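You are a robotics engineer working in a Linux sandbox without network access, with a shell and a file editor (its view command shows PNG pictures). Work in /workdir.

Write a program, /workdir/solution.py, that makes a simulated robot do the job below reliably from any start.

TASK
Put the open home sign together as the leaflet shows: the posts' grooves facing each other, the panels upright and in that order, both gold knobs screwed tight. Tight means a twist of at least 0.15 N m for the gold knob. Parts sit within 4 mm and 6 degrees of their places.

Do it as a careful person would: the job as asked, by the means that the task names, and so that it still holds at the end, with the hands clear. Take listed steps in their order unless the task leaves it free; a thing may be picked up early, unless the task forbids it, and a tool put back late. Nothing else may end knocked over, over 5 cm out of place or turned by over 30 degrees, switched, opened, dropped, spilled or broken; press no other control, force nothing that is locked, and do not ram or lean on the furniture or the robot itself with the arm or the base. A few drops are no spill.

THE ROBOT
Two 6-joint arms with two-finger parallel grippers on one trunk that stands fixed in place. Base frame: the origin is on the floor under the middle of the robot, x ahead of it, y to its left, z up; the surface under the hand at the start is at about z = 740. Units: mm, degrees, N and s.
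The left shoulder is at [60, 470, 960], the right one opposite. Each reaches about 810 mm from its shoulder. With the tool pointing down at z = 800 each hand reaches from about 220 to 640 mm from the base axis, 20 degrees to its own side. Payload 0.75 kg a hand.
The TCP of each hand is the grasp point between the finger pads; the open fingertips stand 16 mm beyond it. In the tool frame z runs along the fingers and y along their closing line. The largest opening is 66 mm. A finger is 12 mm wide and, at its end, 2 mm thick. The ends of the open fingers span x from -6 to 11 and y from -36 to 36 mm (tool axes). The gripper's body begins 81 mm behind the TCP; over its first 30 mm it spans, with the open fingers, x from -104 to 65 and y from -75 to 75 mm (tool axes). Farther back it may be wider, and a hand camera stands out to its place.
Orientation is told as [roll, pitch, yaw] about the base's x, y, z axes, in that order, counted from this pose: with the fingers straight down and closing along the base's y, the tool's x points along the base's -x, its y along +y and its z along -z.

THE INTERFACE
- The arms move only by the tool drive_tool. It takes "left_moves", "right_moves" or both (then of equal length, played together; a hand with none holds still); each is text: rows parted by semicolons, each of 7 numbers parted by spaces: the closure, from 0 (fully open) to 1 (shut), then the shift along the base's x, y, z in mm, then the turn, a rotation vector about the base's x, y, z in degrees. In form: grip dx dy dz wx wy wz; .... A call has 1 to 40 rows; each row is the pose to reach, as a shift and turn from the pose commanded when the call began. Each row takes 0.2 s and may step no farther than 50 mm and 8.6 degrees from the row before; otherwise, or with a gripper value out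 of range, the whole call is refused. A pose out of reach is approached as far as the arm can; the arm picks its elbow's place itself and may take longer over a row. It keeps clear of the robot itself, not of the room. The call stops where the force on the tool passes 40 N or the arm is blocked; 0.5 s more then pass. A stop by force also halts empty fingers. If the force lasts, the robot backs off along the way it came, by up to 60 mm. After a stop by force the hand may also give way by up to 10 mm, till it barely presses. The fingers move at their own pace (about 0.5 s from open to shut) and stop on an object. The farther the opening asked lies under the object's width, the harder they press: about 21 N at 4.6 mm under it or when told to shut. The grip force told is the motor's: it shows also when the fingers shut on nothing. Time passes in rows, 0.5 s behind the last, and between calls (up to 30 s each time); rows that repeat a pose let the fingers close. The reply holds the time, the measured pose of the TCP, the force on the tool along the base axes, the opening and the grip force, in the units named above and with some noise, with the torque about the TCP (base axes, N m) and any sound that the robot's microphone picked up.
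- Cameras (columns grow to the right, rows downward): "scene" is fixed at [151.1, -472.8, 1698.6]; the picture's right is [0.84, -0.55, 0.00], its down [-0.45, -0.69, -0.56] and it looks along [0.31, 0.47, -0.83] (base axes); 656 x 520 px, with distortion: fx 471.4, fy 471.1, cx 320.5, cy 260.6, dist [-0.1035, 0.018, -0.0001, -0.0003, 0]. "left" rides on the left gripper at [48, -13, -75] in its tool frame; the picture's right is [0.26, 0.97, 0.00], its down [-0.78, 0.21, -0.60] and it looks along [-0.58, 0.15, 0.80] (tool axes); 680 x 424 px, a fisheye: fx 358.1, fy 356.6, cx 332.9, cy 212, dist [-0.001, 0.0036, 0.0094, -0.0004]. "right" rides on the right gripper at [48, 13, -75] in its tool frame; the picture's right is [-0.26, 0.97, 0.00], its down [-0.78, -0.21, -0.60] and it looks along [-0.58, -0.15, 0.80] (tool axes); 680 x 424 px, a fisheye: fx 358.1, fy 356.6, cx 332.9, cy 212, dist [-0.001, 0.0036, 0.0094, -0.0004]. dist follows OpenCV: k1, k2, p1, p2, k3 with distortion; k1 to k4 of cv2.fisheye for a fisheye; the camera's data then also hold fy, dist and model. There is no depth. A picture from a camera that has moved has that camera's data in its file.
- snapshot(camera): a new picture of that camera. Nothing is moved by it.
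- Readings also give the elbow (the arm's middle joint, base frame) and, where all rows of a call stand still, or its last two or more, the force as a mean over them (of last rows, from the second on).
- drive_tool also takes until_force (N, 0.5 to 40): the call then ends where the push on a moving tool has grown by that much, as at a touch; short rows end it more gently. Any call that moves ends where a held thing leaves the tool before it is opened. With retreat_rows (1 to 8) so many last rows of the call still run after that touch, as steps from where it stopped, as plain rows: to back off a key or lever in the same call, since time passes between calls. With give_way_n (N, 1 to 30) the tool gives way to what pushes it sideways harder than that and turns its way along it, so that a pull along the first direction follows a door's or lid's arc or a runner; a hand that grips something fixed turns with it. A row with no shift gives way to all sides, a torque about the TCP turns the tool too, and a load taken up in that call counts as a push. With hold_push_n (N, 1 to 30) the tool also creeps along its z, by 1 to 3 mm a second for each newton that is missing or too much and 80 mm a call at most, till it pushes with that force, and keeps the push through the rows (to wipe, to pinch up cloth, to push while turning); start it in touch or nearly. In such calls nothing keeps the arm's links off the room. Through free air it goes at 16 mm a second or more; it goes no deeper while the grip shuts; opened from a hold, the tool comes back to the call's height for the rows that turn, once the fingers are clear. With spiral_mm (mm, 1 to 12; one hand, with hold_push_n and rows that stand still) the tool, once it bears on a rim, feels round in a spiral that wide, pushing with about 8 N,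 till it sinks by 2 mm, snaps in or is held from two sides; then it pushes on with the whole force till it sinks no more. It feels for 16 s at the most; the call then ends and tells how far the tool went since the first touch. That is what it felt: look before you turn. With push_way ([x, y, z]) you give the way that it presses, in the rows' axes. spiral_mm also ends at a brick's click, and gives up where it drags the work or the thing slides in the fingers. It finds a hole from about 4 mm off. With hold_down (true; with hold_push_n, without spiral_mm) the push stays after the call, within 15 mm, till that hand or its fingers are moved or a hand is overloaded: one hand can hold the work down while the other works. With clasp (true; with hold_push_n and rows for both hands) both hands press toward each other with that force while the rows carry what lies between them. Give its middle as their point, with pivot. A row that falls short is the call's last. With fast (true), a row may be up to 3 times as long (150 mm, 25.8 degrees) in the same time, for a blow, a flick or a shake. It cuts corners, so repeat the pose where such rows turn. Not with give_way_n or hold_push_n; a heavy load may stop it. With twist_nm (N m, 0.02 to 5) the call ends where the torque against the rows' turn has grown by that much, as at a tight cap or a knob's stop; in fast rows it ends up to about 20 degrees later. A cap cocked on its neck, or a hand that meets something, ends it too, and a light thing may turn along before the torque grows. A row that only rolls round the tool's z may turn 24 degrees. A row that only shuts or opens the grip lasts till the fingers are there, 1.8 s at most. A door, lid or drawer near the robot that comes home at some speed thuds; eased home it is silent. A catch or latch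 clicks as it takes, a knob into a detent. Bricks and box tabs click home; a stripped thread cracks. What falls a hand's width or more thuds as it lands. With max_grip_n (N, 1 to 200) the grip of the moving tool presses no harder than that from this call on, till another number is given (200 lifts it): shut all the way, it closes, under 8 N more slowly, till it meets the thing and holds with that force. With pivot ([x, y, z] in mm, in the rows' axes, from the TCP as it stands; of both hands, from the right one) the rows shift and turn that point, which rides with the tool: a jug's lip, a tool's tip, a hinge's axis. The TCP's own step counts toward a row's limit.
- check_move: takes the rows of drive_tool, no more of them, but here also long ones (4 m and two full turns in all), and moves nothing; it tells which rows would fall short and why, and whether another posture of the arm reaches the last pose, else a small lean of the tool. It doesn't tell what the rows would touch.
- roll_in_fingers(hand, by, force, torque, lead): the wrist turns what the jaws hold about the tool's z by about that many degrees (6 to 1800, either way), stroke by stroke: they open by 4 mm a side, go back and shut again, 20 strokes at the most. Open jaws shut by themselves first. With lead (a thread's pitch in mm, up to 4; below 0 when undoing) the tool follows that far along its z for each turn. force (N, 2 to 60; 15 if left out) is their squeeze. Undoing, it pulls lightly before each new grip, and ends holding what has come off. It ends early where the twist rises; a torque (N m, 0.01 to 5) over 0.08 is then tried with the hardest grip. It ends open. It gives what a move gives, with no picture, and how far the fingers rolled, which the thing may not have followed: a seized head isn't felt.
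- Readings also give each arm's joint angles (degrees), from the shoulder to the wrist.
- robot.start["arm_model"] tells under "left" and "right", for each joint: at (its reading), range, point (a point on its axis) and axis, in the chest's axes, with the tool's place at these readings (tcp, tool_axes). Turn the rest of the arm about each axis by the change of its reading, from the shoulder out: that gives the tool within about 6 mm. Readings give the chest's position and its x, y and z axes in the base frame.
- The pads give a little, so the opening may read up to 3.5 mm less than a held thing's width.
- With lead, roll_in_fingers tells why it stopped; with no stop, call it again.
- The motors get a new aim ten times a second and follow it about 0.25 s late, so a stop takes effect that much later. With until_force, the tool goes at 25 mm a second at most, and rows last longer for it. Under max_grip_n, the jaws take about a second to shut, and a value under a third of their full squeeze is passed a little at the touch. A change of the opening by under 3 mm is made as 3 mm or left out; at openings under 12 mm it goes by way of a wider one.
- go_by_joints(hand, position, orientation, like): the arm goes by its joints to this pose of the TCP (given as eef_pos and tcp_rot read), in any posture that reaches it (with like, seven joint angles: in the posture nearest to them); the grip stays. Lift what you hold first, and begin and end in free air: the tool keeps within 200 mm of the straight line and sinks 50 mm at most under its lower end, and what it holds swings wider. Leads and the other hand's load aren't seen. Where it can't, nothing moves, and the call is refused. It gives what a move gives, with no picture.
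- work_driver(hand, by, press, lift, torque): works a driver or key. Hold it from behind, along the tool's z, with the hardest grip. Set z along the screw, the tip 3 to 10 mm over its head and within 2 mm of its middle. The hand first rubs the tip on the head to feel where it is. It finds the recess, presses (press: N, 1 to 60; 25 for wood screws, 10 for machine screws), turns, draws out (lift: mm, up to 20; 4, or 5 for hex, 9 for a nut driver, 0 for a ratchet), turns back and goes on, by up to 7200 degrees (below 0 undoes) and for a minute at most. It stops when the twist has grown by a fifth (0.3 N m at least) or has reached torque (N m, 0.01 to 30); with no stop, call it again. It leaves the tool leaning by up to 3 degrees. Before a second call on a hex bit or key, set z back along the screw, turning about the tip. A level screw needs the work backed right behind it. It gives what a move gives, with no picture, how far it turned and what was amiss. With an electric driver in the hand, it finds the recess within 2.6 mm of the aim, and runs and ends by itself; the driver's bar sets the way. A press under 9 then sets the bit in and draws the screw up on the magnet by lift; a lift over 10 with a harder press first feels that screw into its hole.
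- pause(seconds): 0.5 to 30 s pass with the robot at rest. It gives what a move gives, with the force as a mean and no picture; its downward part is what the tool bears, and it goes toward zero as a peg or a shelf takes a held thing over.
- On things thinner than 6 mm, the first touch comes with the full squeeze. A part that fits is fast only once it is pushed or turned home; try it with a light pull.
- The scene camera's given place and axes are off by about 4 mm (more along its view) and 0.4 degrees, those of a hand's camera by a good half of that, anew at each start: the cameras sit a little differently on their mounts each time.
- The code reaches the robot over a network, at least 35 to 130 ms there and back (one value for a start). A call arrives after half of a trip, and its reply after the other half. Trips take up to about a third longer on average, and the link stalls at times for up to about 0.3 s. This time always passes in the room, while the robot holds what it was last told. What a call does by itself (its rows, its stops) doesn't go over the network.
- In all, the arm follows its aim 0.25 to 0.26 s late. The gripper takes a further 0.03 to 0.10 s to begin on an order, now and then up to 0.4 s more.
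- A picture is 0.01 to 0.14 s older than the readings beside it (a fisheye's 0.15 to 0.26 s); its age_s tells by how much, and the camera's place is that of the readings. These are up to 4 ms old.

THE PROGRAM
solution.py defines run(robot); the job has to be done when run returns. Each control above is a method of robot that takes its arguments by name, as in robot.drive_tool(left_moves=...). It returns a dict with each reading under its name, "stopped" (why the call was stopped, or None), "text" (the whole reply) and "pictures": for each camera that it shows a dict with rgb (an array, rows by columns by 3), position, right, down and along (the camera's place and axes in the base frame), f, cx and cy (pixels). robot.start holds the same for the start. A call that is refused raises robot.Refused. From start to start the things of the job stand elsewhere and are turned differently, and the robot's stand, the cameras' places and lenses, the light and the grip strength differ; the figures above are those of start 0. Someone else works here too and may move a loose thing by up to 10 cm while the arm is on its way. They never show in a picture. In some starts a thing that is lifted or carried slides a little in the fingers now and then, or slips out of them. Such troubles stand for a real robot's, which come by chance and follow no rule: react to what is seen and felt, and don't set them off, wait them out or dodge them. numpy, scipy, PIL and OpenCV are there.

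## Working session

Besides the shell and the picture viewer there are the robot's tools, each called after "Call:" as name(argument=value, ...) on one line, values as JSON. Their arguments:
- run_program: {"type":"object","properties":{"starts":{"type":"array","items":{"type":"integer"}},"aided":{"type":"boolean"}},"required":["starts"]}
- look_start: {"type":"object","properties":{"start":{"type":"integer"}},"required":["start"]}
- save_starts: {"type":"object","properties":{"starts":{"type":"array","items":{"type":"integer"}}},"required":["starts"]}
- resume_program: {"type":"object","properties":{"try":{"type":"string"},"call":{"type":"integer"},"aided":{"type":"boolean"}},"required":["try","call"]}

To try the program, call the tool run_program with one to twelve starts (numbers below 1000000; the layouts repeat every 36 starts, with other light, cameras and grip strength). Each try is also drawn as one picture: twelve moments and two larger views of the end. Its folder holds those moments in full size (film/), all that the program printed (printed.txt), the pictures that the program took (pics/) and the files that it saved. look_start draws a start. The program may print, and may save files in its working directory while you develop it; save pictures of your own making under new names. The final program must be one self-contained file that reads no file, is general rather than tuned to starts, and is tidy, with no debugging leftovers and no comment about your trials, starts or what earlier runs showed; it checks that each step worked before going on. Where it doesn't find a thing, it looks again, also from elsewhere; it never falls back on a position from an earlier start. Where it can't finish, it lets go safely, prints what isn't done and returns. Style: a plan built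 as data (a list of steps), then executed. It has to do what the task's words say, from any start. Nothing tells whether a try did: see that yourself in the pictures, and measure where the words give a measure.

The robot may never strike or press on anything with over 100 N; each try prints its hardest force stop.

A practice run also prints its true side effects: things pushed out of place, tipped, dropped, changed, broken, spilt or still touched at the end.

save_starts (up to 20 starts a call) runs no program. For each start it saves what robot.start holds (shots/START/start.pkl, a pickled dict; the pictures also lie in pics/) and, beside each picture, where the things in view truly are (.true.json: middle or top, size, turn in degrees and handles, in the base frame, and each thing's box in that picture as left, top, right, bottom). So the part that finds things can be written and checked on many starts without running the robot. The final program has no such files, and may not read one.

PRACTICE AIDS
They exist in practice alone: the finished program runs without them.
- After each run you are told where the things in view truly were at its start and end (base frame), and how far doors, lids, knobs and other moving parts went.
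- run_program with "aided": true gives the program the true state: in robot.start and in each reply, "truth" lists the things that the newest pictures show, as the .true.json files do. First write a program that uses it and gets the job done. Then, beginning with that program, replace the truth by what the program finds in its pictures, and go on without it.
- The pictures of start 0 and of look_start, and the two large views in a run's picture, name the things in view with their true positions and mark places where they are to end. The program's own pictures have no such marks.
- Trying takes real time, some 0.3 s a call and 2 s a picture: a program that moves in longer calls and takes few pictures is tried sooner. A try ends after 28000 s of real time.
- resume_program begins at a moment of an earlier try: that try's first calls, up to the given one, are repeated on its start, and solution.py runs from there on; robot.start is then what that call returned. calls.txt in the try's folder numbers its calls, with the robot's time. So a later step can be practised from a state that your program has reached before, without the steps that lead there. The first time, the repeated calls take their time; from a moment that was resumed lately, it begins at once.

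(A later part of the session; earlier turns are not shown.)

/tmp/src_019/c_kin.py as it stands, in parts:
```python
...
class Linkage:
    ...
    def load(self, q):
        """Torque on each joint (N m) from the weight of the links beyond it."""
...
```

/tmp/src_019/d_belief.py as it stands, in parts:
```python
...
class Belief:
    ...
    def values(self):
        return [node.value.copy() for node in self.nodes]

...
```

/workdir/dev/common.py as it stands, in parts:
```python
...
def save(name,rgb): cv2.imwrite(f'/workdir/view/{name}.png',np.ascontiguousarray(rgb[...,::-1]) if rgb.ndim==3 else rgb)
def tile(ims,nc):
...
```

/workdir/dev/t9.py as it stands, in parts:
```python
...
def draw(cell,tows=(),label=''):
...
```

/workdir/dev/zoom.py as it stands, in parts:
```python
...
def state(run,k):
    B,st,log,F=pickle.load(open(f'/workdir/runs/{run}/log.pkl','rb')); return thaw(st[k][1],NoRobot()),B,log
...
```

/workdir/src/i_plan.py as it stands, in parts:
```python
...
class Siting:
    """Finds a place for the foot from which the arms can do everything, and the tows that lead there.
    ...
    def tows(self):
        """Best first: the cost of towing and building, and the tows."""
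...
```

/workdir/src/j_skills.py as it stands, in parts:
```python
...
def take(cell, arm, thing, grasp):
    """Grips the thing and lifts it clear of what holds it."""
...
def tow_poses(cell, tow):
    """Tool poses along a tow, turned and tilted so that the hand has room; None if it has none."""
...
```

```bash
cd /workdir && cat src/f_arm.py src/d_belief.py src/c_kin.py
```

```text
# ---------------------------------------------------------------- moving an arm

class Arm(Node):
    """An arm. As a node it is the tool's true pose: the readings, corrected by their estimated errors.

    The joints rest off their command by their sag and by friction against the way they came.
    Moves allow for both, and what is left over corrects the arm's idea of its own command.
    """

    PLAY = spread(0.35, 0.06)
    SAG = np.array([0, 0.145, 0.11, 0, 0, 0]) * DEG
    FRICTION = np.array([0.125, 0.25, 0.3, 0.15, 0.19, 0.12]) * DEG
    FRICTION_BY_LOAD = np.array([0, 0.065, 0, 0, 0, 0]) * DEG
    USUAL_LOAD = np.array([0, 6.5, 3.4, 0, 0, 0])
    STRETCH = 596.0

    def __init__(self, cell, side):
        belief, start = cell.belief, cell.robot.start
        super().__init__(belief, None, np.eye(4), self.PLAY)
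        self.cell, self.side, self.link = cell, side, Linkage(start, side)
        self.base = Node(belief, None, frame(self.link.shoulder), spread(2.5, 0.22))
        self.offsets = Numbers(belief, np.array([1.3, 0.7, 1.0, 3.0, 1.5, 3.5]) * DEG)
        self.flex = Numbers(belief, np.array([0, 0.05, 0.25, 0.5, 0.5, 0]) * DEG)
        reading, picture = pose_from_reading(start, side), start["pictures"][side]
        self.camera = Camera(belief, side, picture, self, inverse(reading) @ camera_pose(picture),
                             spread((1.9, 1.9, 3.2), 0.25))
        self.q = self.link.joints(reading)
        self.opening = start[side + "_gripper_width"]
        self.closure = 1 - min(self.opening / FULL_OPENING, 1)
        self.held, self.reserved, self.twist = None, [], 0.0
        self.lose_command()

    def __repr__(self):
        return self.side + " arm"

    @property
    def other(self):
        return self.cell.arms[SIDES[self.side == "left"]]

    def errors(self, q):
        return self.offsets.value + self.flex.value * (self.link.load(q) - self.USUAL_LOAD)

    def links(self, q):
        """True frames of the upper arm, the forearm and the tool at these readings."""
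        stand = self.base.value @ frame(-self.link.shoulder)
        upper, fore, _, tool = self.link.links(q + self.errors(q))
        return stand @ upper, stand @ fore, stand @ tool @ self.value

    @property
    def pose(self):
        return self.links(self.q)[2]

    def twists(self):
        points, lines = self.link.axes(self.q + self.errors(self.q))
        joints = np.vstack([np.cross(points, lines).T, lines.T])
        out = self.base.twists()
        out[:, self.offsets.part] = joints
        out[:, self.flex.part] = joints * (self.link.load(self.q) - self.USUAL_LOAD)
        out[:, self.part] = adjoint(self.pose)
        return out

    def unbent(self, poses):
        return frame(self.link.shoulder) @ inverse(self.base.value) @ poses @ inverse(self.value)

    def joints(self, pose):
        """The readings at which the tool truly has this pose."""
        q = self.link.joints(self.unbent(pose))
        return q - self.errors(q - self.offsets.value)

    def reaches(self, poses, spare=0.0):
        """Whether the poses are in reach, with so many mm to spare."""
        poses = self.unbent(poses)
        return (self.link.span(poses) < self.STRETCH - spare) & self.link.allows(
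            self.link.joints(poses) - self.offsets.value, spare * 0.25 * DEG)

    def bodies(self, q=None):
        upper, fore, tool = self.links(self.q if q is None else q)
        return [(self, upper, UPPER_ARM), (self, fore, FOREARM), (self, tool, HAND)] + [
            (self, tool @ frame((0, sign * self.opening / 2, 0)), FINGERS[sign]) for sign in (1, -1)]

    def read(self, reply):
        q = self.link.joints(pose_from_reading(reply, self.side))
        kept = np.exp(-np.abs(q - self.q) @ (500, 500, 400, 200, 200, 100) / 300)
        self.value = moved(np.eye(4), gap(np.eye(4), self.value) * kept)
        self.belief.fade(self.part, kept, self.PLAY)
        self.loosen(spread(0.02, 0.01))
        self.q, self.opening = q, reply[self.side + "_gripper_width"]
        self.twist = -self.link.pose(q)[:3, 2] @ reply[self.side + "_torque"]

    def lag(self, q, way):
        load = self.link.load(q)
        return way * (self.FRICTION + self.FRICTION_BY_LOAD * np.abs(load)) - self.SAG * load

    def lose_command(self):
        self.command = self.q + self.lag(self.q, 0)
        self.command_doubt = np.full(6, 30.0)

    def drive(self, commands, **options):
        """Plays joint commands as rows of drive_tool. True if the twist that was asked for ended them."""
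        first = gap(self.link.pose(self.command), self.link.pose(commands[0]))
        commands = [*np.linspace(self.command, commands[0], int(size(first / spread(25, 6))) + 2)[1:-1], *commands]
        while commands:
            origin, rows = self.link.pose(self.command), []
            for command in commands[:40]:
                step = gap(origin, self.link.pose(command)) / spread(1, 1)
                if size(step[3:]) > 150:
                    break
                rows.append(" ".join(f"{number:.4f}" for number in (self.closure, *step)))
            reply = self.cell.call("drive_tool", **{self.side + "_moves": ";".join(rows)}, **options)
            self.command, commands = commands[len(rows) - 1], commands[len(rows):]
            stop = reply["stopped"] or ("out of reach" if "out of reach" in reply["text"] else "")
            if "torque grew" in stop:
                self.command = self.q
                return True
            if stop:
                self.lose_command()
                raise Trouble(f"the {self} stopped: {stop}")
        return False

    def spaced(self, path, pace):
        """Joint rows along a path, about pace mm apart, starting and ending gently."""
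        path = np.vstack([np.linspace(a, b, 9)[:-1] for a, b in zip(path, path[1:])] + [path[-1]])
        poses = [self.link.pose(q) for q in path]
        steps = [gap(a, b) for a, b in zip(poses, poses[1:])]
        along = np.cumsum([0] + [max(size(step[:3]) / pace, size(step[3:]) / (min(pace / 5, 6) * DEG), 1e-6)
                                 for step in steps])
        count = int(np.ceil(along[-1])) + 2
        marks = np.cumsum(np.minimum(np.minimum(np.arange(count) + 1, count - np.arange(count)), 2.5))
        return np.array([np.interp(marks / marks[-1] * along[-1], along, column) for column in path.T]).T

    def follow(self, path, pace=36.0, free=True):
        """Goes along joint readings. In free air, where it ends up tells where the command lies."""
        way, turned_at, commands = np.zeros(6), self.q, []
        for q in self.spaced([self.q, *path], pace):
            moving = np.abs(q - turned_at) > 0.04 * DEG
            way, turned_at = np.where(moving, np.sign(q - turned_at), way), np.where(moving, q, turned_at)
            commands.append(q + self.lag(q, way))
        goal = path[-1]
        self.drive(commands + [commands[-1]] * 2 + [goal + self.lag(goal, 0)] * free)
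        if free:
            gain = np.abs(way) * self.command_doubt / (self.command_doubt + 1)
            self.command = self.command + gain * (self.q - goal)
            self.command_doubt = self.command_doubt * (1 - gain) + 0.1

    def line(self, goal):
        """Joint readings along the straight way to a pose."""
        start = self.pose
        step = gap(start, goal)
        count = int(max(size(step[:3]) / 12, size(step[3:]) / (4 * DEG))) + 1
        return [self.joints(moved(start, step * k / count)) for k in range(1, count + 1)]

    def slide(self, goal, pace=12.0, free=True):
        if not self.reaches(goal, -7):
            raise Trouble(f"the {self} can't reach that far")
        self.follow(self.line(goal), pace, free)

    def miss(self, goal, points):
        """How far these points of the tool lie from where the goal has them; height counts less."""
        return np.linalg.norm((carry(goal, points) - carry(self.pose, points)) * (1, 1, 0.3), axis=1).max()

    def aim(self, goal, points=(PAD,), tolerance=0.8):
        """Corrects till the points are in place. The joints move in small jerks, so it may take some goes."""
        for attempt in range(12):
            if self.miss(goal, points) < tolerance * (1 + attempt / 10):
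                return
            self.slide(goal, 6.0)

    def roll(self, angle, step, **options):
        """Turns the last joint alone. True if the twist ended it."""
        angles = np.linspace(self.command[5], angle, int(abs(angle - self.command[5]) / step) + 2)[1:]
        twisted = self.drive([np.r_[self.command[:5], angle] for angle in angles], **options)
        if twisted:
            self.relax()
        return twisted

    def relax(self):
        """Stops pushing: the command is set to what holds the arm where it is."""
        self.drive([self.q + self.lag(self.q, 0)] * 2)

    def grip(self, opening):
        self.closure = 1 - opening / FULL_OPENING
        self.drive([self.command] * 3)
# ---------------------------------------------------------------- what is believed about the scene

class Belief:
    """The joint covariance of all estimated poses and errors."""

    def __init__(self):
        self.cov = np.zeros((0, 0))
        self.nodes = []

    def add(self, node, spread):
        n = len(self.cov)
        self.cov = np.pad(self.cov, (0, len(spread)))
        self.cov[n:, n:] = np.diag(np.square(spread))
        self.nodes.append(node)
        return slice(n, n + len(spread))

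    def widen(self, part, spread):
        self.cov[part, part] += np.diag(np.square(spread))

    def fade(self, part, kept, spread):
        """Keeps that share of what is known about the part, and fills up towards spread."""
        self.cov[part, :] *= kept
        self.cov[:, part] *= kept
        self.widen(part, spread * np.sqrt(1 - kept ** 2))

    def root(self):
        """A matrix whose product with its transpose is the covariance."""
        scale = np.sqrt(np.maximum(np.diag(self.cov), 0)) + 1e-9
        values, vectors = np.linalg.eigh(self.cov / np.outer(scale, scale))
        keep = values > 1e-9
        return scale[:, None] * vectors[:, keep] * np.sqrt(values[keep])

    def values(self):
        return [node.value.copy() for node in self.nodes]

    def restore(self, values, change=None):
        for node, value in zip(self.nodes, values):
            node.value = value.copy()
            if change is not None:
                node.absorb(change[node.part])


class Numbers:
    """Some plain numbers that are estimated."""

    def __init__(self, belief, spread):
        self.value, self.part = np.zeros(len(spread)), belief.add(self, spread)

    def absorb(self, change):
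        self.value = self.value + change


class Node:
    """A frame whose pose in its parent's frame is estimated."""

    def __init__(self, belief, parent, value, spread):
        self.belief, self.parent, self.value = belief, parent, value
        self.part = belief.add(self, spread)

    @property
    def pose(self):
        return self.value if self.parent is None else self.parent.pose @ self.value

    @property
    def place(self):
        return self.pose[:3, 3]

    def twists(self):
        """How the frame moves with each estimated quantity."""
        out = np.zeros((6, len(self.belief.cov))) if self.parent is None else self.parent.twists()
        out[:, self.part] += adjoint(self.pose)
        return out

    def absorb(self, change):
        self.value = self.value @ frame(change[:3], turn(change[3:]))

    def hang_on(self, parent):
        """Lets the frame ride with another one from now on, where it is."""
        pose, twists = self.pose, self.twists()
        if parent is not None:
            twists = twists - parent.twists()
        change = np.eye(len(self.belief.cov))
        change[self.part] = np.linalg.solve(adjoint(pose), twists)
        self.belief.cov = change @ self.belief.cov @ change.T
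        self.parent, self.value = parent, pose if parent is None else inverse(parent.pose) @ pose

    def put(self, parent, value, spread):
        self.parent, self.value = parent, value
        self.belief.fade(self.part, 0.0, spread)

    def loosen(self, spread, own=np.eye(4)):
        """Allows for a motion of unknown size, along the axes of a frame that rides with this one."""
        motion = adjoint(own) * spread
        self.belief.cov[self.part, self.part] += motion @ motion.T

    def slopes(self, other, points):
        """How these points of the frame move against the other frame with each estimated quantity."""
        twists = self.twists() - other.twists()
        return np.vstack([twists[:3] + np.cross(twists[3:].T, point).T for point in carry(self.pose, points)])

    def expect(self, other, own, spread):
        """Takes in that the frame own, which rides with this one, lies in the other as far as spread is finite."""
        miss, known, cov = inverse(self.pose @ own) @ other.pose, np.isfinite(spread), self.belief.cov
        rows = np.linalg.solve(adjoint(self.pose @ own), self.twists() - other.twists())[known]
        gain = cov @ rows.T @ np.linalg.inv(rows @ cov @ rows.T + np.diag(np.square(spread[known])))
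        self.belief.restore(self.belief.values(), gain @ np.r_[miss[:3, 3], turn_vector(miss[:3, :3])][known])
        self.belief.cov = cov - gain @ rows @ cov


def spread(shift, degrees):
    return np.r_[np.broadcast_to(shift, 3), np.broadcast_to(degrees, 3) * DEG].astype(float)


class Thing(Node):
    """A part, or something else on the table. Its parent is what holds it."""

    def __init__(self, belief, name, kind):
        super().__init__(belief, None, np.eye(4), np.zeros(6))
        self.name, self.kind, self.solids = name, kind, SHAPES[kind]
        self.hull = HULLS[kind]
        self.known = self.seated = False
        self.home = None

    def __repr__(self):
        return self.name

    def jolt(self, share=1.0):
        """Allows for a slide in the fingers, a push along the table or a lift from the seat."""
        if isinstance(self.parent, Arm):
            self.loosen(spread((4, 0.3, 4), (0.7, 5, 0.7)) * share, inverse(self.value) @ frame(PAD))
        elif self.parent is None:
            self.loosen(spread((9, 9, 0), (0, 0, 0 if self.kind == "knob" else 5)) * share)
        else:
            self.loosen(spread((2, 2, 5), 2.5) * share)


# ---------------------------------------------------------------- arm geometry

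TOOL_DOWN = np.diag([-1.0, 1.0, -1.0])


def pose_from_reading(reply, side):
    axes = Rotation.from_euler("xyz", reply[side + "_tcp_rot"], degrees=True).as_matrix()
    return frame(reply[side + "_eef_pos"], axes @ TOOL_DOWN)


class Linkage:
    """Kinematics of one arm: heading, shoulder, elbow, forearm roll, wrist pitch, tool roll."""

    LOW = np.array([-150, -90, 16, -140, 14, -168]) * DEG
    HIGH = np.array([150, 66, 160, 140, 121, 168]) * DEG

    def __init__(self, start, side):
        model = start["arm_model"][side]
        shoulder, elbow, wrist = (np.array(model["point"][k]) for k in (1, 3, 5))
        self.shoulder = shoulder + start["chest position"]
        self.upper, self.fore = size(elbow - shoulder), size(wrist - elbow)
        self.hand = size(model["tcp"] - wrist)
        outward = unit((wrist - shoulder) * (1, 1, 0))
        self.bend = np.arctan2((elbow - shoulder) @ outward, (elbow - shoulder)[2]) - model["at"][1] * DEG

    def links(self, q):
        """Frames of the upper arm, the forearm, the wrist and the tool; z runs along each."""
        upper = frame(self.shoulder, about_z(q[0]) @ about_y(q[1] + self.bend))
        fore = upper @ frame(UP * self.upper, about_y(q[2] - self.bend))
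        wrist = fore @ frame(UP * self.fore, about_z(q[3]) @ about_y(q[4]))
        return upper, fore, wrist, wrist @ frame(UP * self.hand, about_z(q[5]))

    def pose(self, q):
        return self.links(q)[3]

    def axes(self, q):
        """A point on each joint's axis, and these axes."""
        upper, fore, wrist, _ = (link[:3].T for link in self.links(q))
        return (np.array([upper[3], upper[3], fore[3], wrist[3], wrist[3], wrist[3]]),
                np.array([UP, upper[1], fore[1], fore[2], wrist[1], wrist[2]]))

    def span(self, poses):
        """Distance from the shoulder to the wrist."""
        return np.linalg.norm(poses[..., :3, 3] - poses[..., :3, 2] * self.hand - self.shoulder, axis=-1)

    def joints(self, poses):
        x, y, z = np.moveaxis(poses[..., :3, 3] - poses[..., :3, 2] * self.hand - self.shoulder, -1, 0)
        cosine = (x * x + y * y + z * z - self.upper ** 2 - self.fore ** 2) / (2 * self.upper * self.fore)
        heading, elbow = np.arctan2(y, x), np.arccos(np.clip(cosine, -1, 1))
        upper = np.arctan2(np.hypot(x, y), z) - np.arctan2(
            self.fore * np.sin(elbow), self.upper + self.fore * np.cos(elbow))
        ahead, left, up = np.moveaxis(poses[..., :3, :3], (-2, -1), (0, 1))
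        out, aside = np.cos(heading) * ahead + np.sin(heading) * left, np.cos(heading) * left - np.sin(heading) * ahead
        c, s = np.cos(upper + elbow), np.sin(upper + elbow)
        under, along = c * out - s * up, s * out + c * up
        return np.stack([heading, upper - self.bend, elbow + self.bend, np.arctan2(aside[2], under[2]),
                         np.arccos(np.clip(along[2], -1, 1)), np.arctan2(along[1], -along[0])], -1)

    def allows(self, q, margin=0.0):
        return ((q > self.LOW + margin) & (q < self.HIGH - margin)).all(-1)

    def load(self, q):
        """Torque on each joint (N m) from the weight of the links beyond it."""
        points, lines = self.axes(q)
        weights = [((points[1] + points[2]) / 2, 8.0, 2), ((points[2] + points[3]) / 2, 9.0, 3),
                   (points[5] + lines[5] * 80, 8.0, 6)]
        torque = np.zeros(6)
        for place, weight, joints in weights:
            lever = (place - points[:joints]) * weight / 1000
            torque[:joints] += lever[:, 0] * lines[:joints, 1] - lever[:, 1] * lines[:joints, 0]
        return torque
```

```bash
cd /workdir && cat src/e_vision.py; ls runs | tail -20; ls dev; ls shots | head -50 | tr '\n' ' '; cat dev/zoom.py dev/t9.py dev/common.py dev/lib.py | head -120
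```

```text
# ---------------------------------------------------------------- pictures

# Mean and deviation of log(green / red), log(blue / green) and log(green), counted from the table's.
PAINTS = {
    TABLE: [((0.0, 0.0, -0.05), (0.05, 0.04, 0.3)), ((-0.06, 0.0, -0.55), (0.05, 0.04, 0.3))],
    WHITE: [((-0.245, -0.005, 0.15), (0.045, 0.045, 0.27))],
    DARK: [((-0.235, 0.02, -1.1), (0.055, 0.055, 0.33))],
    WOOD: [((-0.42, -0.29, -0.25), (0.06, 0.07, 0.33))],
    GOLD: [((-0.42, -0.48, -0.15), (0.07, 0.14, 0.35))],
    RED: [((-1.0, -0.02, -0.9), (0.25, 0.08, 0.35))],
    BLUE: [((-0.12, 0.32, -1.0), (0.13, 0.1, 0.35))],
    BRASS: [((-0.17, -0.3, -0.4), (0.1, 0.11, 0.4))],
}
ALIKE = {WOOD: (WOOD, GOLD), GOLD: (GOLD, WOOD, BRASS), BRASS: (BRASS, GOLD, WOOD), STEEL: (DARK,), ROBOT: (DARK,),
         PAPER: (WHITE,)}
CONTRAST = np.array([[0.33, 0.34, 0.33], [-1.5, 1.5, 0.0], [0.0, -1.2, 1.2]], np.float32)


def sample(image, spots):
    """Bilinear values at an array of (column, row) spots, 0 outside the picture."""
    points = spots.reshape(-1, 2).astype(np.float32)
    count = len(points)
    points = np.pad(points, ((0, -count % 512 or 512 * (count == 0)), (0, 0))).reshape(-1, 512, 2)
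    values = cv2.remap(image, points, None, cv2.INTER_LINEAR)
    return values.reshape((-1,) + image.shape[2:])[:count].reshape(spots.shape[:-1] + image.shape[2:])


class Camera(Node):
    def __init__(self, belief, name, data, parent, mount, doubt):
        super().__init__(belief, parent, mount, doubt)
        self.name, self.lens, self.size = name, data, np.array(data["rgb"].shape[1::-1])
        self.table_tone = np.array([0.24, 0.0, 5.0], np.float32)

    def project(self, points):
        x, y, z = np.moveaxis(carry(inverse(self.pose), points), -1, 0)
        lens, k = self.lens, self.lens["dist"]
        if lens["model"] == "fisheye":
            radius = np.hypot(x, y) + 1e-9
            angle = np.arctan2(radius, z)
            a = np.minimum(angle, 1.3) ** 2
            scale = angle * (1 + a * (k[0] + a * (k[1] + a * (k[2] + a * k[3])))) / radius
            x, y = x * scale, y * scale
        else:
            x, y = x / np.maximum(z, 1), y / np.maximum(z, 1)
            a = np.minimum(x * x + y * y, 1.5)
            scale = 1 + a * (k[0] + a * (k[1] + a * k[4]))
            x, y = (x * scale + 2 * k[2] * x * y + k[3] * (a + 2 * x * x),
                    y * scale + 2 * k[3] * x * y + k[2] * (a + 2 * y * y))
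        return np.stack([lens["f"] * x + lens["cx"], lens["fy"] * y + lens["cy"]], -1)

    def inside(self, spots, border):
        return ((spots > border) & (spots < self.size - 1 - border)).all(-1)

    def spots(self, points):
        """Spots of the points, and how these move with the points."""
        spots = self.project(points)
        return spots, np.stack([(self.project(points + 0.01 * axis) - spots) / 0.01 for axis in np.eye(3)], -1)


class Picture:
    """A picture, and for each paint how likely each pixel is to show it."""

    def __init__(self, camera, rgb):
        self.camera, self.rgb = camera, rgb
        rgb = np.asarray(rgb, np.float32)
        logs = np.log(cv2.GaussianBlur(rgb, (0, 0), 0.7) + 8)
        tone = np.dstack([logs[..., 1] - logs[..., 0], logs[..., 2] - logs[..., 1], logs[..., 1]])
        teal = (tone[..., 0] > 0.13) & (tone[..., 0] < 0.6) & (np.abs(tone[..., 1]) < 0.16) & (tone[..., 2] > 4.1)
        if teal.mean() > 0.02:
            camera.table_tone = np.median(tone[teal], 0)
        tone -= camera.table_tone
        odds = np.zeros((len(PAINTS),) + rgb.shape[:2], np.float32)
        for paint, modes in PAINTS.items():
            for mean, deviation in modes:
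                distance = np.square((tone - np.float32(mean)) / np.float32(deviation)).sum(2)
                odds[paint] += (1 + distance / 8) ** -5.5 / np.float32(np.prod(deviation) * len(modes))
        self.odds = odds / (odds.sum(0) + 0.3)
        self.contrast = cv2.GaussianBlur(rgb, (0, 0), 0.6) @ CONTRAST.T * np.exp(5 - camera.table_tone[2])
        self.maps = {}

    def chance(self, paint, blur=0):
        if (paint, blur) not in self.maps:
            plain = self.odds[list(ALIKE.get(paint, (paint,)))].sum(0)
            self.maps[paint, blur] = cv2.GaussianBlur(plain, (0, 0), blur) if blur else plain
        return self.maps[paint, blur]


def camera_pose(data):
    axes = np.column_stack([data["right"], data["down"], data["along"]])
    return frame(data["position"], turn(turn_vector(axes)))


def cast(origin, rays, bodies):
    """Distance, paint, normal and owner of the first of the (owner, pose, solids) that each ray meets."""
    depth, normal = np.full(len(rays), np.inf), np.zeros((len(rays), 3))
    paint, owner = np.full(len(rays), ROOM), np.full(len(rays), None)
    for body, pose, solids in bodies:
        own_origin, own_rays = carry(inverse(pose), origin), rays @ pose[:3, :3]
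        for solid in solids:
            reach, facing = solid.hits(own_origin, own_rays)
            nearer = reach < depth
            depth[nearer], paint[nearer], owner[nearer] = reach[nearer], solid.paint, body
            normal[nearer] = facing[nearer] @ pose[:3, :3].T
    return depth, paint, normal, owner


class Outline:
    """Points along the edges of some things that a camera should see, with the paints beside them."""

    SPACING = 4.0

    def __init__(self, camera, things, bodies):
        self.camera, self.things = camera, things
        eye, focal = camera.place, camera.lens["f"]
        found = [self.edge_points(k, n, solid, thing.pose, eye, focal)
                 for k, thing in enumerate(things) for n, solid in enumerate(thing.solids) if len(solid.edges)]
        self.owner, self.own, self.local, self.along, self.outward, self.group = (np.concatenate(a) for a in zip(*found))
        points, along = self.points(), self.directions(self.along)
        rays, distance = unit(points - eye), np.linalg.norm(points - eye, axis=1)
        aside = unit(np.cross(rays, along))
        aside *= np.where((aside * self.directions(self.outward)).sum(1) < 0, -1, 1)[:, None]
        offsets = np.array([-0.05, -1.6, 1.6, 5.0, -5.0]) / focal
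        fans = unit(rays + offsets[:, None, None] * aside)
        depth, paint, normal, _ = (a.reshape((len(offsets), -1) + a.shape[1:])
                                   for a in cast(eye, fans.reshape(-1, 3), bodies))
        crease = (paint[1] == paint[2]) & (paint[1] != BRASS) & ((normal[1] * normal[2]).sum(1) < 0.8)
        keep = camera.inside(camera.project(points), 5) & (np.abs(depth[0] - distance) < 1.2)
        keep &= (paint[1] == self.own) & (paint[0] == self.own) & (crease | (paint[1] != paint[2]))
        keep &= ~((paint == ROBOT) & (depth < distance + 25)).any(0)
        keep &= ~(crease & np.isin(paint[3:], (STEEL, TABLE)).any(0) & (self.own == WHITE))
        keep &= (paint[2] != STEEL) & ~((paint[2] == ROBOT) & (self.own == DARK))
        keep &= ~((self.own == DARK) & (self.local[:, 2] < 0.5))
        keep &= ~((self.own == WHITE) & np.isin(paint[2:4], (PAPER, ROOM)).any(0))
        self.beside, self.crease, self.aside = paint[2], crease, aside
        for name in ("owner", "own", "local", "along", "group", "beside", "crease", "aside"):
            setattr(self, name, getattr(self, name)[keep])

    def edge_points(self, owner, number, solid, pose, eye, focal):
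        eye = carry(inverse(pose), eye)
        start, end, first, second = solid.edges.transpose(1, 0, 2)
        ray = unit((start + end) / 2 - eye)
        facing = np.array([(first * ray).sum(1), (second * ray).sum(1)]) < 0
        sharp = (first * second).sum(1) < 0.5
        shown = (facing[0] != facing[1]) | (sharp & facing[0])
        seen_length = np.linalg.norm(unit(end - eye) - unit(start - eye), axis=1) * focal * shown
        ends = np.cumsum(seen_length)
        spacing = self.SPACING if ends[-1] > 200 else self.SPACING / 2
        marks = np.arange(spacing / 2, ends[-1], spacing)
        k = np.searchsorted(ends, marks)
        share = 1 - (ends[k] - marks) / seen_length[k]
        long_edge = seen_length[k] > 15
        clear = ~long_edge | (np.minimum(share, 1 - share) * seen_length[k] > 2.5)
        k, share, long_edge = k[clear], share[clear], long_edge[clear]
        outward = np.where((facing[0] & facing[1])[:, None], first - second, first + second)
        side = (np.arctan2(outward[k, 1], outward[k, 0]) // (np.pi / 2)).astype(int) + 990
        return (np.full(len(k), owner), np.full(len(k), solid.paint), start[k] + share[:, None] * (end - start)[k],
                unit(end - start)[k], outward[k], (owner * 10 + number) * 1000 + np.where(long_edge, k, side))

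    def poses(self):
        return np.array([thing.pose for thing in self.things])[self.owner]

    def directions(self, local):
        return np.einsum("nij,nj->ni", self.poses()[:, :3, :3], local)

    def points(self):
        return self.directions(self.local) + self.poses()[:, :3, 3]

    def linearise(self):
        """Spots, outward normals, pixels per mm, and the spots' motion with each estimated quantity."""
        points = self.points()
        spots, slopes = self.camera.spots(points)
        along = unit(np.einsum("nij,nj->ni", slopes, self.directions(self.along)))
        normals = along[:, ::-1] * (1, -1)
        normals *= np.sign(np.einsum("ni,nij,nj->n", normals, slopes, self.aside))[:, None]
        lever = np.concatenate([slopes, np.cross(points[:, None], slopes)], 2)
        camera = self.camera.twists()
        motion = np.zeros((len(points), 2, camera.shape[1]))
        for k, thing in enumerate(self.things):
            motion[self.owner == k] = lever[self.owner == k] @ (thing.twists() - camera)
        return spots, normals, np.linalg.norm(slopes, axis=2).mean(1), motion

    def weights(self, scale):
        """Inverse variance of each point's offset; the points of one edge share a part of their error."""
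        _, group, members = np.unique(self.group, return_inverse=True, return_counts=True)
        shared = (0.25 ** 2 + (0.15 * scale) ** 2) * np.where(self.crease | (self.own == BRASS), 3, 1)
        return 1 / (0.4 ** 2 + members[group] / 2 * shared)

    def information(self, root):
        """What a picture of the outline would tell, in units of root."""
        _, normals, scale, motion = self.linearise()
        rows = np.einsum("ni,nij->nj", normals, motion) @ root
        return rows.T @ (rows * (self.weights(scale) * np.where(self.crease, 0.2, 0.7))[:, None])

    def search(self, picture, root, random):
        """The guess, in units of root, that lays the outline best on the borders of its paints."""
        spots, normals, _, motion = self.linearise()
        border = np.flatnonzero(~self.crease & (self.own != STEEL))
        border = border[::len(border) // 350 + 1]
        if len(border) < 8:
            return np.zeros(root.shape[1])
        spots, normals, paints = spots[border], normals[border], self.own[border]
        motion = (motion[border] @ root).reshape(-1, root.shape[1])
        extent, basis = np.linalg.eigh(motion.T @ motion / len(border))
        count = int(np.clip((extent > 0.25).sum(), 1, 10))
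        basis = basis[:, -count:]
        ways = (motion @ basis).T
        mean, cov = np.zeros(count), np.eye(count) * 1.5
        for _ in range(8):
            width = np.sqrt(np.trace(ways.T[::7] @ cov @ ways[:, ::7]) / len(ways.T[::7]))
            if width < 0.7:
                break
            blur = 6 if width > 14 else 3 if width > 4 else 1.5
            guesses = np.vstack([mean, random.multivariate_normal(mean, cov, 1500 if width > 8 else 400)])
            there = spots + (guesses @ ways).reshape(len(guesses), -1, 2)
            score = -0.15 * np.square(guesses).sum(1)
            for paint in np.unique(paints):
                mine, chance = paints == paint, picture.chance(paint, blur)
                step = normals[mine] * blur
                inner, outer = there[:, mine] - step, there[:, mine] + step
                score += ((sample(chance, inner) - sample(chance, outer)) * self.camera.inside(outer, 0)).sum(1)
            best = guesses[np.argsort(-score)[:25]]
            mean, cov = best[:8].mean(0), np.cov(best.T).reshape(count, count) * 0.8 + cov * 0.08
        return basis @ mean

    def measure(self, picture, spots, normals, width):
        """Offset along the normals of the edge that suits each point best, and how clear it is."""
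        reach = np.ceil(min(2.5 * width.max(), 14) + 3)
        steps = np.arange(-reach, reach + 0.1, 0.5)
        lines = spots[:, None] + steps[None, :, None] * normals[:, None]
        along = normals[:, None, ::-1] * (1, -1)
        profile = sum(sample(picture.contrast, lines + along * k) for k in (-1.3, 0, 1.3)) / 3
        strength = np.zeros(lines.shape[:2])
        strength[:, 1:-1] = np.linalg.norm(profile[:, 2:] - profile[:, :-2], axis=2)
        suits = np.ones(lines.shape[:2])
        for paint in np.unique(self.own):
            mine = self.own == paint
            chance = sample(picture.chance(paint), lines[mine])
            inner, outer = np.roll(chance, 3, 1), np.roll(chance, -4, 1)
            if paint == STEEL:
                rising = np.gradient(profile[mine, :, 0], axis=1) > 0
                suits[mine] = np.where(rising, 1.0, 0.01)
            else:
                suits[mine] = (0.03 + inner) * (0.08 + np.where(self.crease[mine, None], outer, 1 - outer))
        peak = (strength >= np.roll(strength, 1, 1)) & (strength > np.roll(strength, -1, 1)) & (strength > 2.2)
        peak &= self.camera.inside(lines, 1.5) & (np.abs(steps) < reach - 2)
        clarity = np.minimum(strength / 9, 1) * np.minimum(suits * 2, 1) * peak
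        score = clarity * strength ** 0.3 * np.exp(-0.5 * (steps / width[:, None]) ** 2)
        k = np.clip(score.argmax(1), 1, len(steps) - 2)
        rows = np.arange(len(k))
        before, here, after = strength[rows, k - 1], strength[rows, k], strength[rows, k + 1]
        fine = np.clip(0.5 * (before - after) / (before - 2 * here + after - 1e-6), -0.5, 0.5)
        return steps[k] + 0.5 * fine, clarity[rows, k]


Match = namedtuple("Match", "points share")


def match(belief, picture, things, bodies, random):
    """Fits the belief to a picture. Gives the new covariance and how well each thing's outline agrees."""
    start, root = belief.values(), belief.root()
    outline = Outline(picture.camera, things, bodies())
    if len(outline.own) < 6:
        return belief.cov, {thing: Match(0, 0.0) for thing in things}
    guess = outline.search(picture, root, random)
    information = np.eye(len(guess))
    for round_, limit in enumerate([4.0, 3.0, 2.2, 1.6, 1.2, 1.0, 1.0]):
        belief.restore(start, root @ guess)
        if round_ in (0, 2, 5):
            outline = Outline(picture.camera, things, bodies())
            if len(outline.own) < 6:
                return belief.cov, {thing: Match(0, 0.0) for thing in things}
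        spots, normals, scale, motion = outline.linearise()
        rows = np.einsum("ni,nij->nj", normals, motion) @ root
        width = np.minimum(np.sqrt(np.square(rows).sum(1) + 1 + (0.3 * scale) ** 2), limit * (1 + 0.2 * scale))
        offset, clarity = outline.measure(picture, spots, normals, width)
        weight = clarity * outline.weights(scale)
        step = np.zeros(len(guess))
        for _ in range(4):
            miss = (offset - rows @ step) / width
            trust = weight / (1 + (miss / 0.9) ** 2) ** 2
            information = np.eye(len(guess)) + rows.T @ (rows * trust[:, None])
            step = np.linalg.solve(information, rows.T @ (trust * offset) - guess)
        guess = guess + step
    belief.restore(start, root @ guess)
    outline.miss, outline.clarity = offset - rows @ step, clarity
    picture.outline = outline
    agrees = (np.abs(outline.miss) < 1.0 + 0.35 * scale) & (clarity > 0.25)
    result = {}
    for k, thing in enumerate(things):
        mine = (outline.owner == k) & ~outline.crease
        result[thing] = Match(int(mine.sum()), float(agrees[mine].mean()) if mine.any() else 0.0)
    return root @ np.linalg.solve(information, root.T), result


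018_start0
018_start1
018_start3
018_start4
019_start0
019_start1
019_start3
019_start4
020_start0
020_start1
020_start10
020_start11
020_start2
020_start3
020_start4
020_start5
020_start6
020_start7
020_start8
020_start9
build.py
calls.py
col.py
common.py
crop.py
e10.py
ed.py
exp2.py
explib.py
fit7.pkl
fits.pkl
geo.py
hand.py
harness.py
kin.py
lib.py
n.sh
show.py
survey.py
survey2.py
t1.py
t10.py
t11.py
t12.py
t13.py
t14.py
t2.py
t3.py
t4.py
t5.py
t6.py
t7.py
t8.py
t9.py
tools.py
top.py
tr.py
tw.py
zoom.py
0 1 10 11 12 13 14 15 16 17 18 19 2 20 21 22 23 24 25 26 27 28 29 3 30 31 32 33 34 35 4 5 6 7 8 9 from lib import *
import glob
src=open('/workdir/dev/harness.py').read(); exec(src[:src.index('_fit=Cell.fit')])
class NoRobot:
    Refused=Exception; start={}
def state(run,k):
    B,st,log,F=pickle.load(open(f'/workdir/runs/{run}/log.pkl','rb')); return thaw(st[k][1],NoRobot()),B,log
def shots(run):
    B,st,log,F=pickle.load(open(f'/workdir/runs/{run}/log.pkl','rb'))
    fs=sorted(glob.glob(f'/workdir/runs/{run}/pics/*.png'),key=lambda f:int(f.split('/')[-1].split('_')[0])); fs=[f for f in fs if not f.split('/')[-1].startswith('000')]
    sn=[(k+B+1,kw['camera'],{**log[k-1][2],**o}) for k,(n,kw,o) in enumerate(log) if n=='snapshot']
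    return sn,fs
from lib import *
class Fake:
    def __init__(s,st): s.start=st
def truecell(s):
    st=load(s); cell=Cell(Fake(st))
    pic=Picture(cell.scene,st['pictures']['scene']['rgb']); find_table(cell,pic)
    kn=['first knob','second knob']
    for t in truth(s):
        k=KIND[t['name']]
        if k in ('post',*PANELS): continue
        th=cell[kn.pop() if k=='knob' else k]; th.put(None,true_pose(t),spread(5,1)); th.known=True; stock(cell,th)
    find(cell,pic,cell['leaflet'])
    return cell
def draw(cell,tows=(),label=''):
    k=2.4; im=np.full((int(640/k),int(1100/k),3),255,np.uint8)
    to=lambda P:np.array([[(600-p[1])/k,(820-p[0])/k] for p in P]).astype(np.int32)
    cv2.fillConvexPoly(im,cv2.convexHull(to(cell.table.points)),(170,220,220))
    for a in cell.arms.values(): cv2.circle(im,tuple(map(int,to([a.link.shoulder])[0])),int(565/k),(200,200,0),1)
    for th in cell.known(): cv2.fillConvexPoly(im,cv2.convexHull(to(carry(th.pose,th.hull.points))),{'foot':(120,120,120),'knob':(200,150,0),'block':(200,150,100),'stand':(200,150,100),'blue panel':(0,0,255),'red panel':(255,0,0)}.get(th.kind,(250,250,250)))
    for n,t in enumerate(tows):
        cv2.polylines(im,[to(spread_out(t.states[-1],np.array([(135,50),(135,-50),(-135,-50),(-135,50)])))],True,(0,0,0) if n==len(tows)-1 else (150,150,150),1)
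        cv2.polylines(im,[to(spread_out(t.states,np.array([(100.*t.end,0)]))[:,0])],False,(255,0,255) if t.arm.side=='left' else (0,130,0),2)
    cv2.putText(im,label,(2,14),0,.5,(255,0,0),1); return im
if __name__=='__main__':
  ims=[]
  for s in map(int,sys.argv[1:]):
    cell=truecell(s); t0=time.time(); S=Siting(cell); t1=time.time(); R=S.tows(); here=S.work(S.state()[None],1.0)[0]
    print(s,'%.0f+%.0fs'%(t1-t0,time.time()-t1),'here %.1f best %.1f feasible %d'%(here,S.costs.min(),np.isfinite(S.costs).sum()),'plan %.1f'%R[0][0] if R else None,[(t.arm.side[0],int(t.end),len(t.states)*12-12) for t in R[0][1]] if R else '',flush=True)
    ims.append(draw(cell,R[0][1] if R else (),'%d %.1f'%(s,R[0][0] if R else -1)))
    pickle.dump(ims[-1],open(f'/tmp/plan{s}.pkl','wb'))
import pickle, json, numpy as np, cv2
def load(s): return pickle.load(open(f'/workdir/shots/{s}/start.pkl','rb'))
def truth(s):
    th={}
    for c in ['scene','left','right']:
        for t in json.load(open(f'/workdir/shots/{s}/pics/000_{c}.true.json'))['things']:
            th[(t['name'],tuple(t['centre']))]=t
    return [th[k] for k in sorted(th)]
def save(name,rgb): cv2.imwrite(f'/workdir/view/{name}.png',np.ascontiguousarray(rgb[...,::-1]) if rgb.ndim==3 else rgb)
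def tile(ims,nc):
    h=max(i.shape[0] for i in ims); w=max(i.shape[1] for i in ims)
    nr=(len(ims)+nc-1)//nc
    out=np.zeros((h*nr,w*nc,3),np.uint8)
    for k,i in enumerate(ims):
        if i.ndim==2: i=np.dstack([i]*3)
        out[k//nc*h:k//nc*h+i.shape[0],k%nc*w:k%nc*w+i.shape[1]]=i
    return out
import glob as _g, os
os.environ.setdefault('OPENBLAS_NUM_THREADS','1')
for _f in sorted(_g.glob('/workdir/src/[a-z]_*.py')): exec(compile(open(_f).read(),_f,'exec'))
import pickle, json, time, sys
from common import load, truth, save, tile
exec(open('/workdir/dev/tools.py').read())
np.set_printoptions(precision=2,suppress=True,linewidth=200)
```

```bash
cd /workdir && for s in 2 10 8; do echo == $s; cut -c1-220 runs/020_start$s/notes.txt | head -40; done; cat dev/tools.py
```

```text
== 2
[0] STEP 0 find the parts
[4] found leaflet 0.88 False
[4] found stand 0.37 False
[4] astray scene [block] seen 0
[4] astray scene [block] seen 0
[4] astray scene [block] seen 0
[4] found foot 0.45 False
[4] found rail 0.98 False
[4] found first knob 0.94 False
[4] found second knob 0.59 False
[8] astray scene [block, first post] seen 0
[14] astray left [stand, foot, second knob, red panel] seen 2
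[14] astray left [block] seen 0
[14] jolted block Match(points=118, share=0.1440677966101695) Match(points=114, share=0.9210526315789473) [-6.8  0.1  0.  -0.   0.  23. ]
[14] astray left [second knob] seen 0
[14] astray left [second knob] seen 0
[17] TROUBLE the camera of the left arm doesn't find the table's things
[23] astray scene [block] seen 0
[23] astray scene [block] seen 0
[27] astray scene [first post, second post] seen 0
[27] astray scene [second post] seen 0
[27] astray scene [first post] seen 0
[30] astray left [second knob] seen 3
[30] found block 0.64 False
[30] astray left [second knob] seen 0
[30] astray left [second knob] seen 0
[65] jolted rail Match(points=55, share=0.6727272727272727) Match(points=55, share=0.8545454545454545) [ 0.7 -0.3 -0.   0.  -0.  -0.6]
[66] foof 0.5,7.0,-0.1/0 | rair -0.3,8.0,0.1/-0 | firk 2.7,6.6,0.4/0 | seck 6.2,272.5,0.5/0 | firp -0.3,7.4,0.7/1 | secp -0.8,7.3,0.8/1 | whiw 4.0,6.1,0.1/0 | blub 4.2,6.3,0.1/0 | redr 4.1,5.4,0.0/0
[66] cpu 33 t 167
[66] STEP 1 set the foot within reach
[66] TROUBLE there is no way to get the foot within reach
[70] TROUBLE there is no way to get the foot within reach
[74] TROUBLE there is no way to get the foot within reach
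[78] TROUBLE there is no way to get the foot within reach
== 10
[0] STEP 0 find the parts
[4] found leaflet 0.87 False
[4] found block 0.76 False
[4] found foot 0.81 False
[4] found rail 0.97 False
[4] found first knob 0.94 False
[4] found second knob 0.84 False
[25] TROUBLE the camera of the right arm doesn't find the table's things
[43] jolted blue panel Match(points=88, share=0.7727272727272727) Match(points=108, share=0.9907407407407407) [-0.1  0.4 -0.2  0.3 -0.2 -0.2]
[43] found stand 0.49 False
[79] astray right [second knob] seen 7
[79] astray right [second knob] seen 0
[79] astray right [second knob] seen 0
[80] foof -3.1,4.5,-0.1/0 | rair -5.3,6.2,-0.0/1 | firk -2.9,5.6,0.5/0 | seck -3.0,3.9,0.4/0 | firp -3.9,5.6,1.0/0 | secp -3.1,5.4,0.9/0 | whiw -1.8,3.0,0.2/-0 | blub -0.7,4.2,-0.1/-0 | redr -1.7,3.6,0.1/-0
[80] cpu 47 t 206
[80] STEP 1 set the foot within reach
[80] TROUBLE there is no way to get the foot within reach
[84] TROUBLE there is no way to get the foot within reach
[88] TROUBLE there is no way to get the foot within reach
[92] TROUBLE there is no way to get the foot within reach
== 8
[0] STEP 0 find the parts
[4] found leaflet 0.75 False
[4] found block 0.66 False
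[4] found foot 0.49 False
[4] found rail 0.96 False
[4] found first knob 0.91 False
[4] found second knob 0.45 False
[17] astray left [first knob, second knob] seen 4
[20] astray left [foot] seen 6
[23] astray left [foot] seen 5
[25] TROUBLE the camera of the right arm doesn't find the table's things
[43] found stand 0.41 False
[79] foof 3.8,1.9,-0.1/1 | rair 2.6,2.6,0.0/-0 | firk 3.5,1.2,0.5/0 | seck 3.5,1.2,0.5/0 | firp 3.6,2.7,1.0/0 | secp 4.1,3.0,1.0/-0 | whiw 5.8,1.8,-0.2/0 | blub 6.1,1.2,-0.1/0 | redr 5.5,1.5,-0.1/0
[79] cpu 47 t 197
[79] STEP 1 set the foot within reach
[79] plan inf 13.43 [('left', -1, 96), ('left', 1, 240)]
[79] move first knob 4.63 right arm False tilt 42.00 [-0.8 -4.6 14.7] [ 580. -390.  740.]
[82] astray right [foot] seen 5
[98] gripped first knob 23.80 1.88
[101] jolted second knob Match(points=36, share=0.05555555555555555) Match(points=10, share=1.0) [ 4.1 14.9  0.  -0.   0.  -0. ]
[101] right err -0.7,-1.1,-0.0 zspan 29.3/29 True
[105] right err 1.5,-0.3,-0.1 zspan 29.4/30 True
[105] astray right [blue panel] seen 1
[116] astray right [stand] seen 1
[116] plan inf 8.69 [('left', -1, 96), ('left', 1, 240)]
[116] move second knob 2.00 left arm False tilt 0.00 [ 0.   0.  16.5] [340. 390. 740.]
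[120] astray left [second knob] seen 5
[120] astray left [second knob] seen 0
[123] astray left [second knob] seen 2
[126] astray left [second knob] seen 4
[129] astray left [second knob] seen 4
[129] found second knob 0.37 True
[129] MOVED second knob
[129] plan inf 8.68 [('left', -1, 96), ('left', 1, 240)]
[129] move second knob 2.00 left arm False tilt 0.00 [ 0.   0.  16.5] [310. 330. 740.]
[137] gripped second knob 22.10 0.28
[140] left err 0.2,-0.6,-0.2 zspan 29.7/29 True
[143] jolted block Match(points=31, share=0.8064516129032258) Match(points=31, share=1.0) [ 1.6  0.7 -0.   0.  -0.   0.8]
[143] jolted second knob Match(points=51, share=0.35294117647058826) Match(points=52, share=0.9423076923076923) [ 1.1 -0.   1.5 -0.   3.2  0. ]
[143] left err -1.7,-0.4,1.4 zspan 31.1/33 True
KIND={'black sign foot':'foot','white grooved post':'post','white times panel':'white panel','blue sale panel':'blue panel','red open home panel':'red panel','white top rail':'rail','gold knob':'knob','post block':'block','panel stand':'stand','sign leaflet':'leaflet'}
def true_pose(t):
    p=flat(t['centre'][0],t['centre'][1],t['foot_top_z'][0],t['yaw']*DEG)
    return p@frame((0,-96.5,0)) if 'leaflet' in t['name'] else p
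def overlay(pic,z=1,outline=None):
    o=outline or getattr(pic,'outline',None)
    im=cv2.resize((255*(pic.rgb/255.)**.8).astype(np.uint8),None,fx=z,fy=z,interpolation=cv2.INTER_CUBIC)
    if o is None or len(o.own)==0: return im
    sp=pic.camera.project(o.points())
    miss=getattr(o,'miss',np.zeros(len(sp))); cl=getattr(o,'clarity',np.ones(len(sp)))
    for s,m,c,cr in zip(sp,miss,cl,o.crease):
        col=(255,0,255) if c<.25 else (255,0,0) if abs(m)>1.2 else (0,120,255) if cr else (0,255,0)
        cv2.circle(im,(int(((s[0]+.5)*z-.5)*16),int(((s[1]+.5)*z-.5)*16)),14 if z>1 else 10,col,-1,cv2.LINE_AA,4)
    return im
def versus(cell,T,names=None):
    out=[]
    for th in cell.things.values():
        c=[t for t in T if KIND.get(t['name'])==th.kind]
        if not c or (names and th.name not in names): continue
        if not th.known: out.append(th.name+' MISSING'); continue
        mid=carry(th.pose,(0,96.5,132) if th.kind=='leaflet' else th.hull.middle)
        t=min(c,key=lambda t:size(t['centre']-mid)); d=mid-t['centre']
        a=0 if th.kind=='knob' else wrap(yaw_of(th.pose)-t['yaw']*DEG,np.pi if th.kind in('foot','rail') else 2*np.pi)/DEG
        out.append('%s %.1f,%.1f,%.1f/%.0f'%(th.name[:3]+th.kind[:1],*d,a))
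    return ' | '.join(out)
def held_error(cell,th,T):
    c=[t for t in T if KIND.get(t['name'])==th.kind]; f=[t for t in T if KIND.get(t['name'])=='foot']
    if not c or not f: return ''
    mid=carry(th.pose,th.hull.middle); t=min(c,key=lambda t:size(t['centre']-mid)); zs=carry(th.pose,th.hull.points)[:,2]
    d=mid-t['centre']-(carry(cell['foot'].pose,(0,0,12))-f[0]['centre'])
    return 'err %.1f,%.1f,%.1f zspan %.1f/%.0f'%(*d,np.ptp(zs),np.ptp(t['foot_top_z']))
```

```bash
cd /workdir && cat > dev/t15.py <<'E'
from lib import *
for s in range(36):
    st=load(s); p=st['pictures']['scene']
    print(s, np.round(p['position']), np.round(p['along'],2), 'L',np.round(st['left_eef_pos']),'R',np.round(st['right_eef_pos']), len(json.load(open(f'/workdir/shots/{s}/pics/000_scene.true.json'))['things']))
E
cd dev && python t15.py
```

```text
0 [ 151. -473. 1699.] [ 0.31  0.47 -0.83] L [ 352.  225. 1058.] R [342. -85. 997.] 11
1 [ -18.  -67. 2158.] [ 0.31  0.11 -0.94] L [ 395.  285. 1003.] R [ 287.  -26. 1041.] 11
2 [ 152. -879. 1372.] [ 0.3   0.77 -0.56] L [ 282.   60. 1043.] R [ 357. -217. 1022.] 11
3 [ 486.  806. 1460.] [ 0.02 -0.76 -0.65] L [391. 212. 989.] R [ 342.  -79. 1004.] 11
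4 [ 384. -550. 1667.] [ 0.16  0.54 -0.83] L [ 318.  154. 1051.] R [ 335. -110. 1029.] 11
5 [ 434. -756. 1458.] [ 0.14  0.74 -0.66] L [ 324.  140. 1006.] R [ 275.  -88. 1070.] 11
6 [ 250. -510. 1658.] [ 0.22  0.52 -0.82] L [355. 219. 988.] R [ 334. -112.  982.] 11
7 [-172. -888. 2253.] [ 0.28  0.49 -0.83] L [ 333.  117. 1044.] R [ 323. -141. 1017.] 11
8 [-527. -864. 1920.] [ 0.56  0.57 -0.6 ] L [471. 348. 998.] R [ 345.  -72. 1016.] 11
9 [  92. 1068. 1602.] [ 0.3  -0.73 -0.62] L [ 326.  262. 1062.] R [352.  -6. 984.] 11
10 [-461. -678. 2198.] [ 0.51  0.39 -0.77] L [ 425.  305. 1004.] R [ 333. -115. 1041.] 11
11 [ 373. -572. 1638.] [ 0.08  0.59 -0.8 ] L [ 415.  312. 1063.] R [ 286.  -36. 1054.] 11
12 [  84. -631. 1609.] [ 0.33  0.53 -0.79] L [330. 124. 983.] R [ 352. -223. 1048.] 11
13 [ 309. 1100. 1556.] [ 0.07 -0.82 -0.57] L [ 329.  129. 1038.] R [ 384. -228.  994.] 12
14 [ 434. -716. 1465.] [ 0.05  0.75 -0.66] L [ 344.  237. 1011.] R [ 281.  -63. 1048.] 11
15 [  99.  610. 1638.] [ 0.28 -0.46 -0.84] L [ 416.  251. 1014.] R [ 346.  -67. 1023.] 12
16 [ 118. -487. 1699.] [ 0.29  0.48 -0.83] L [ 274.   93. 1082.] R [ 321. -146. 1036.] 11
17 [ 376. -759. 1418.] [ 0.11  0.77 -0.62] L [ 418.  249. 1000.] R [ 349.  -50. 1020.] 11
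18 [ 291.  761. 1408.] [ 0.19 -0.76 -0.63] L [ 278.   80. 1062.] R [ 326. -134. 1027.] 11
19 [ 320. -503. 1558.] [ 0.25  0.6  -0.76] L [484. 349. 989.] R [347. -58. 987.] 11
20 [ 223. 1051. 1860.] [ 0.2  -0.65 -0.73] L [ 361.  210. 1059.] R [ 276.  -84. 1083.] 10
21 [ 342.  734. 1438.] [ 0.1  -0.76 -0.64] L [ 329.  130. 1030.] R [ 364. -203. 1042.] 11
22 [-144. 1130. 2002.] [ 0.32 -0.65 -0.69] L [335. 111. 988.] R [ 355. -220. 1057.] 11
23 [  65.  784. 1370.] [ 0.44 -0.69 -0.58] L [469. 357. 999.] R [349. -47. 956.] 12
24 [ 268. -177. 1835.] [ 0.13  0.1  -0.99] L [ 344.   79. 1041.] R [ 401. -264. 1044.] 11
25 [ 184. -503. 1526.] [ 0.45  0.49 -0.75] L [ 337.  248. 1082.] R [ 272.  -96. 1074.] 11
26 [ 203. -838. 1388.] [ 0.21  0.76 -0.61] L [ 283.   55. 1055.] R [ 312. -165. 1064.] 11
27 [-284.  832. 2176.] [ 0.42 -0.47 -0.78] L [ 323.  144. 1045.] R [ 331. -121.  991.] 11
28 [  75. -908. 1542.] [ 0.33  0.76 -0.56] L [ 354.  223. 1076.] R [ 279.  -73. 1075.] 11
29 [ 474.  958. 1443.] [-0.06 -0.76 -0.65] L [366. 286. 988.] R [ 282.  -60. 1043.] 11
30 [ 188. -827. 1424.] [ 0.27  0.75 -0.6 ] L [ 323.  142. 1044.] R [ 324. -138. 1031.] 11
31 [ -39.   -8. 2140.] [ 0.31  0.09 -0.95] L [ 344.  281. 1086.] R [ 283.  -52. 1035.] 12
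32 [  62. -750. 1390.] [ 0.43  0.67 -0.6 ] L [ 338.   98. 1013.] R [ 317. -153. 1038.] 11
33 [ 224.  850. 1921.] [ 0.13 -0.59 -0.8 ] L [ 310.  170. 1079.] R [ 372. -187. 1024.] 11
34 [  38.  653. 1930.] [ 0.29 -0.51 -0.81] L [ 272.   96. 1074.] R [ 350. -227. 1052.] 11
35 [-457. 1248. 1784.] [ 0.48 -0.65 -0.58] L [ 414.  348. 1055.] R [352.  18. 955.] 12
```

```bash
cd /workdir/dev && cat > t16.py <<'E'
from zoom import *
from t9 import draw
ims=[]
for s in (2,10):
    cell,B,log=state('020_start%d'%s,1)
    for a in cell.arms.values(): a.cell=cell
    S=Siting(cell); R=S.tows()
    print(s,'feasible',np.isfinite(S.costs).sum(),'min',S.costs.min(),'results',len(R),{t.name:float(np.round(v.min(),1)) for t,v in S.take.items()})
    print([(round(c,1),tow_poses(cell,t[0]._replace(states=t[0].states[:16])) is not None) for c,t in R[:10]])
    ims.append(draw(cell,R[0][1] if R else (),str(s)))
save('s',tile(ims,2))
E
python t16.py
```

```text
2 feasible 0 min inf results 0 {'rail': inf, 'first knob': 0.0, 'second knob': inf, 'first post': 0.0, 'second post': 0.0, 'white panel': 0.2, 'blue panel': 0.0, 'red panel': 0.4}
[]
10 feasible 582 min 3.3046214675851826 results 36 {'rail': 0.0, 'first knob': 0.0, 'second knob': 0.0, 'first post': 0.0, 'second post': 0.9, 'white panel': 0.2, 'blue panel': 0.0, 'red panel': 0.4}
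[(np.float64(11.3), False), (np.float64(11.3), False), (np.float64(11.5), False), (np.float64(11.5), False), (np.float64(11.6), False), (np.float64(11.9), False), (np.float64(11.9), False), (np.float64(11.9), False), (np.float64(12.0), False), (np.float64(12.0), False)]
```

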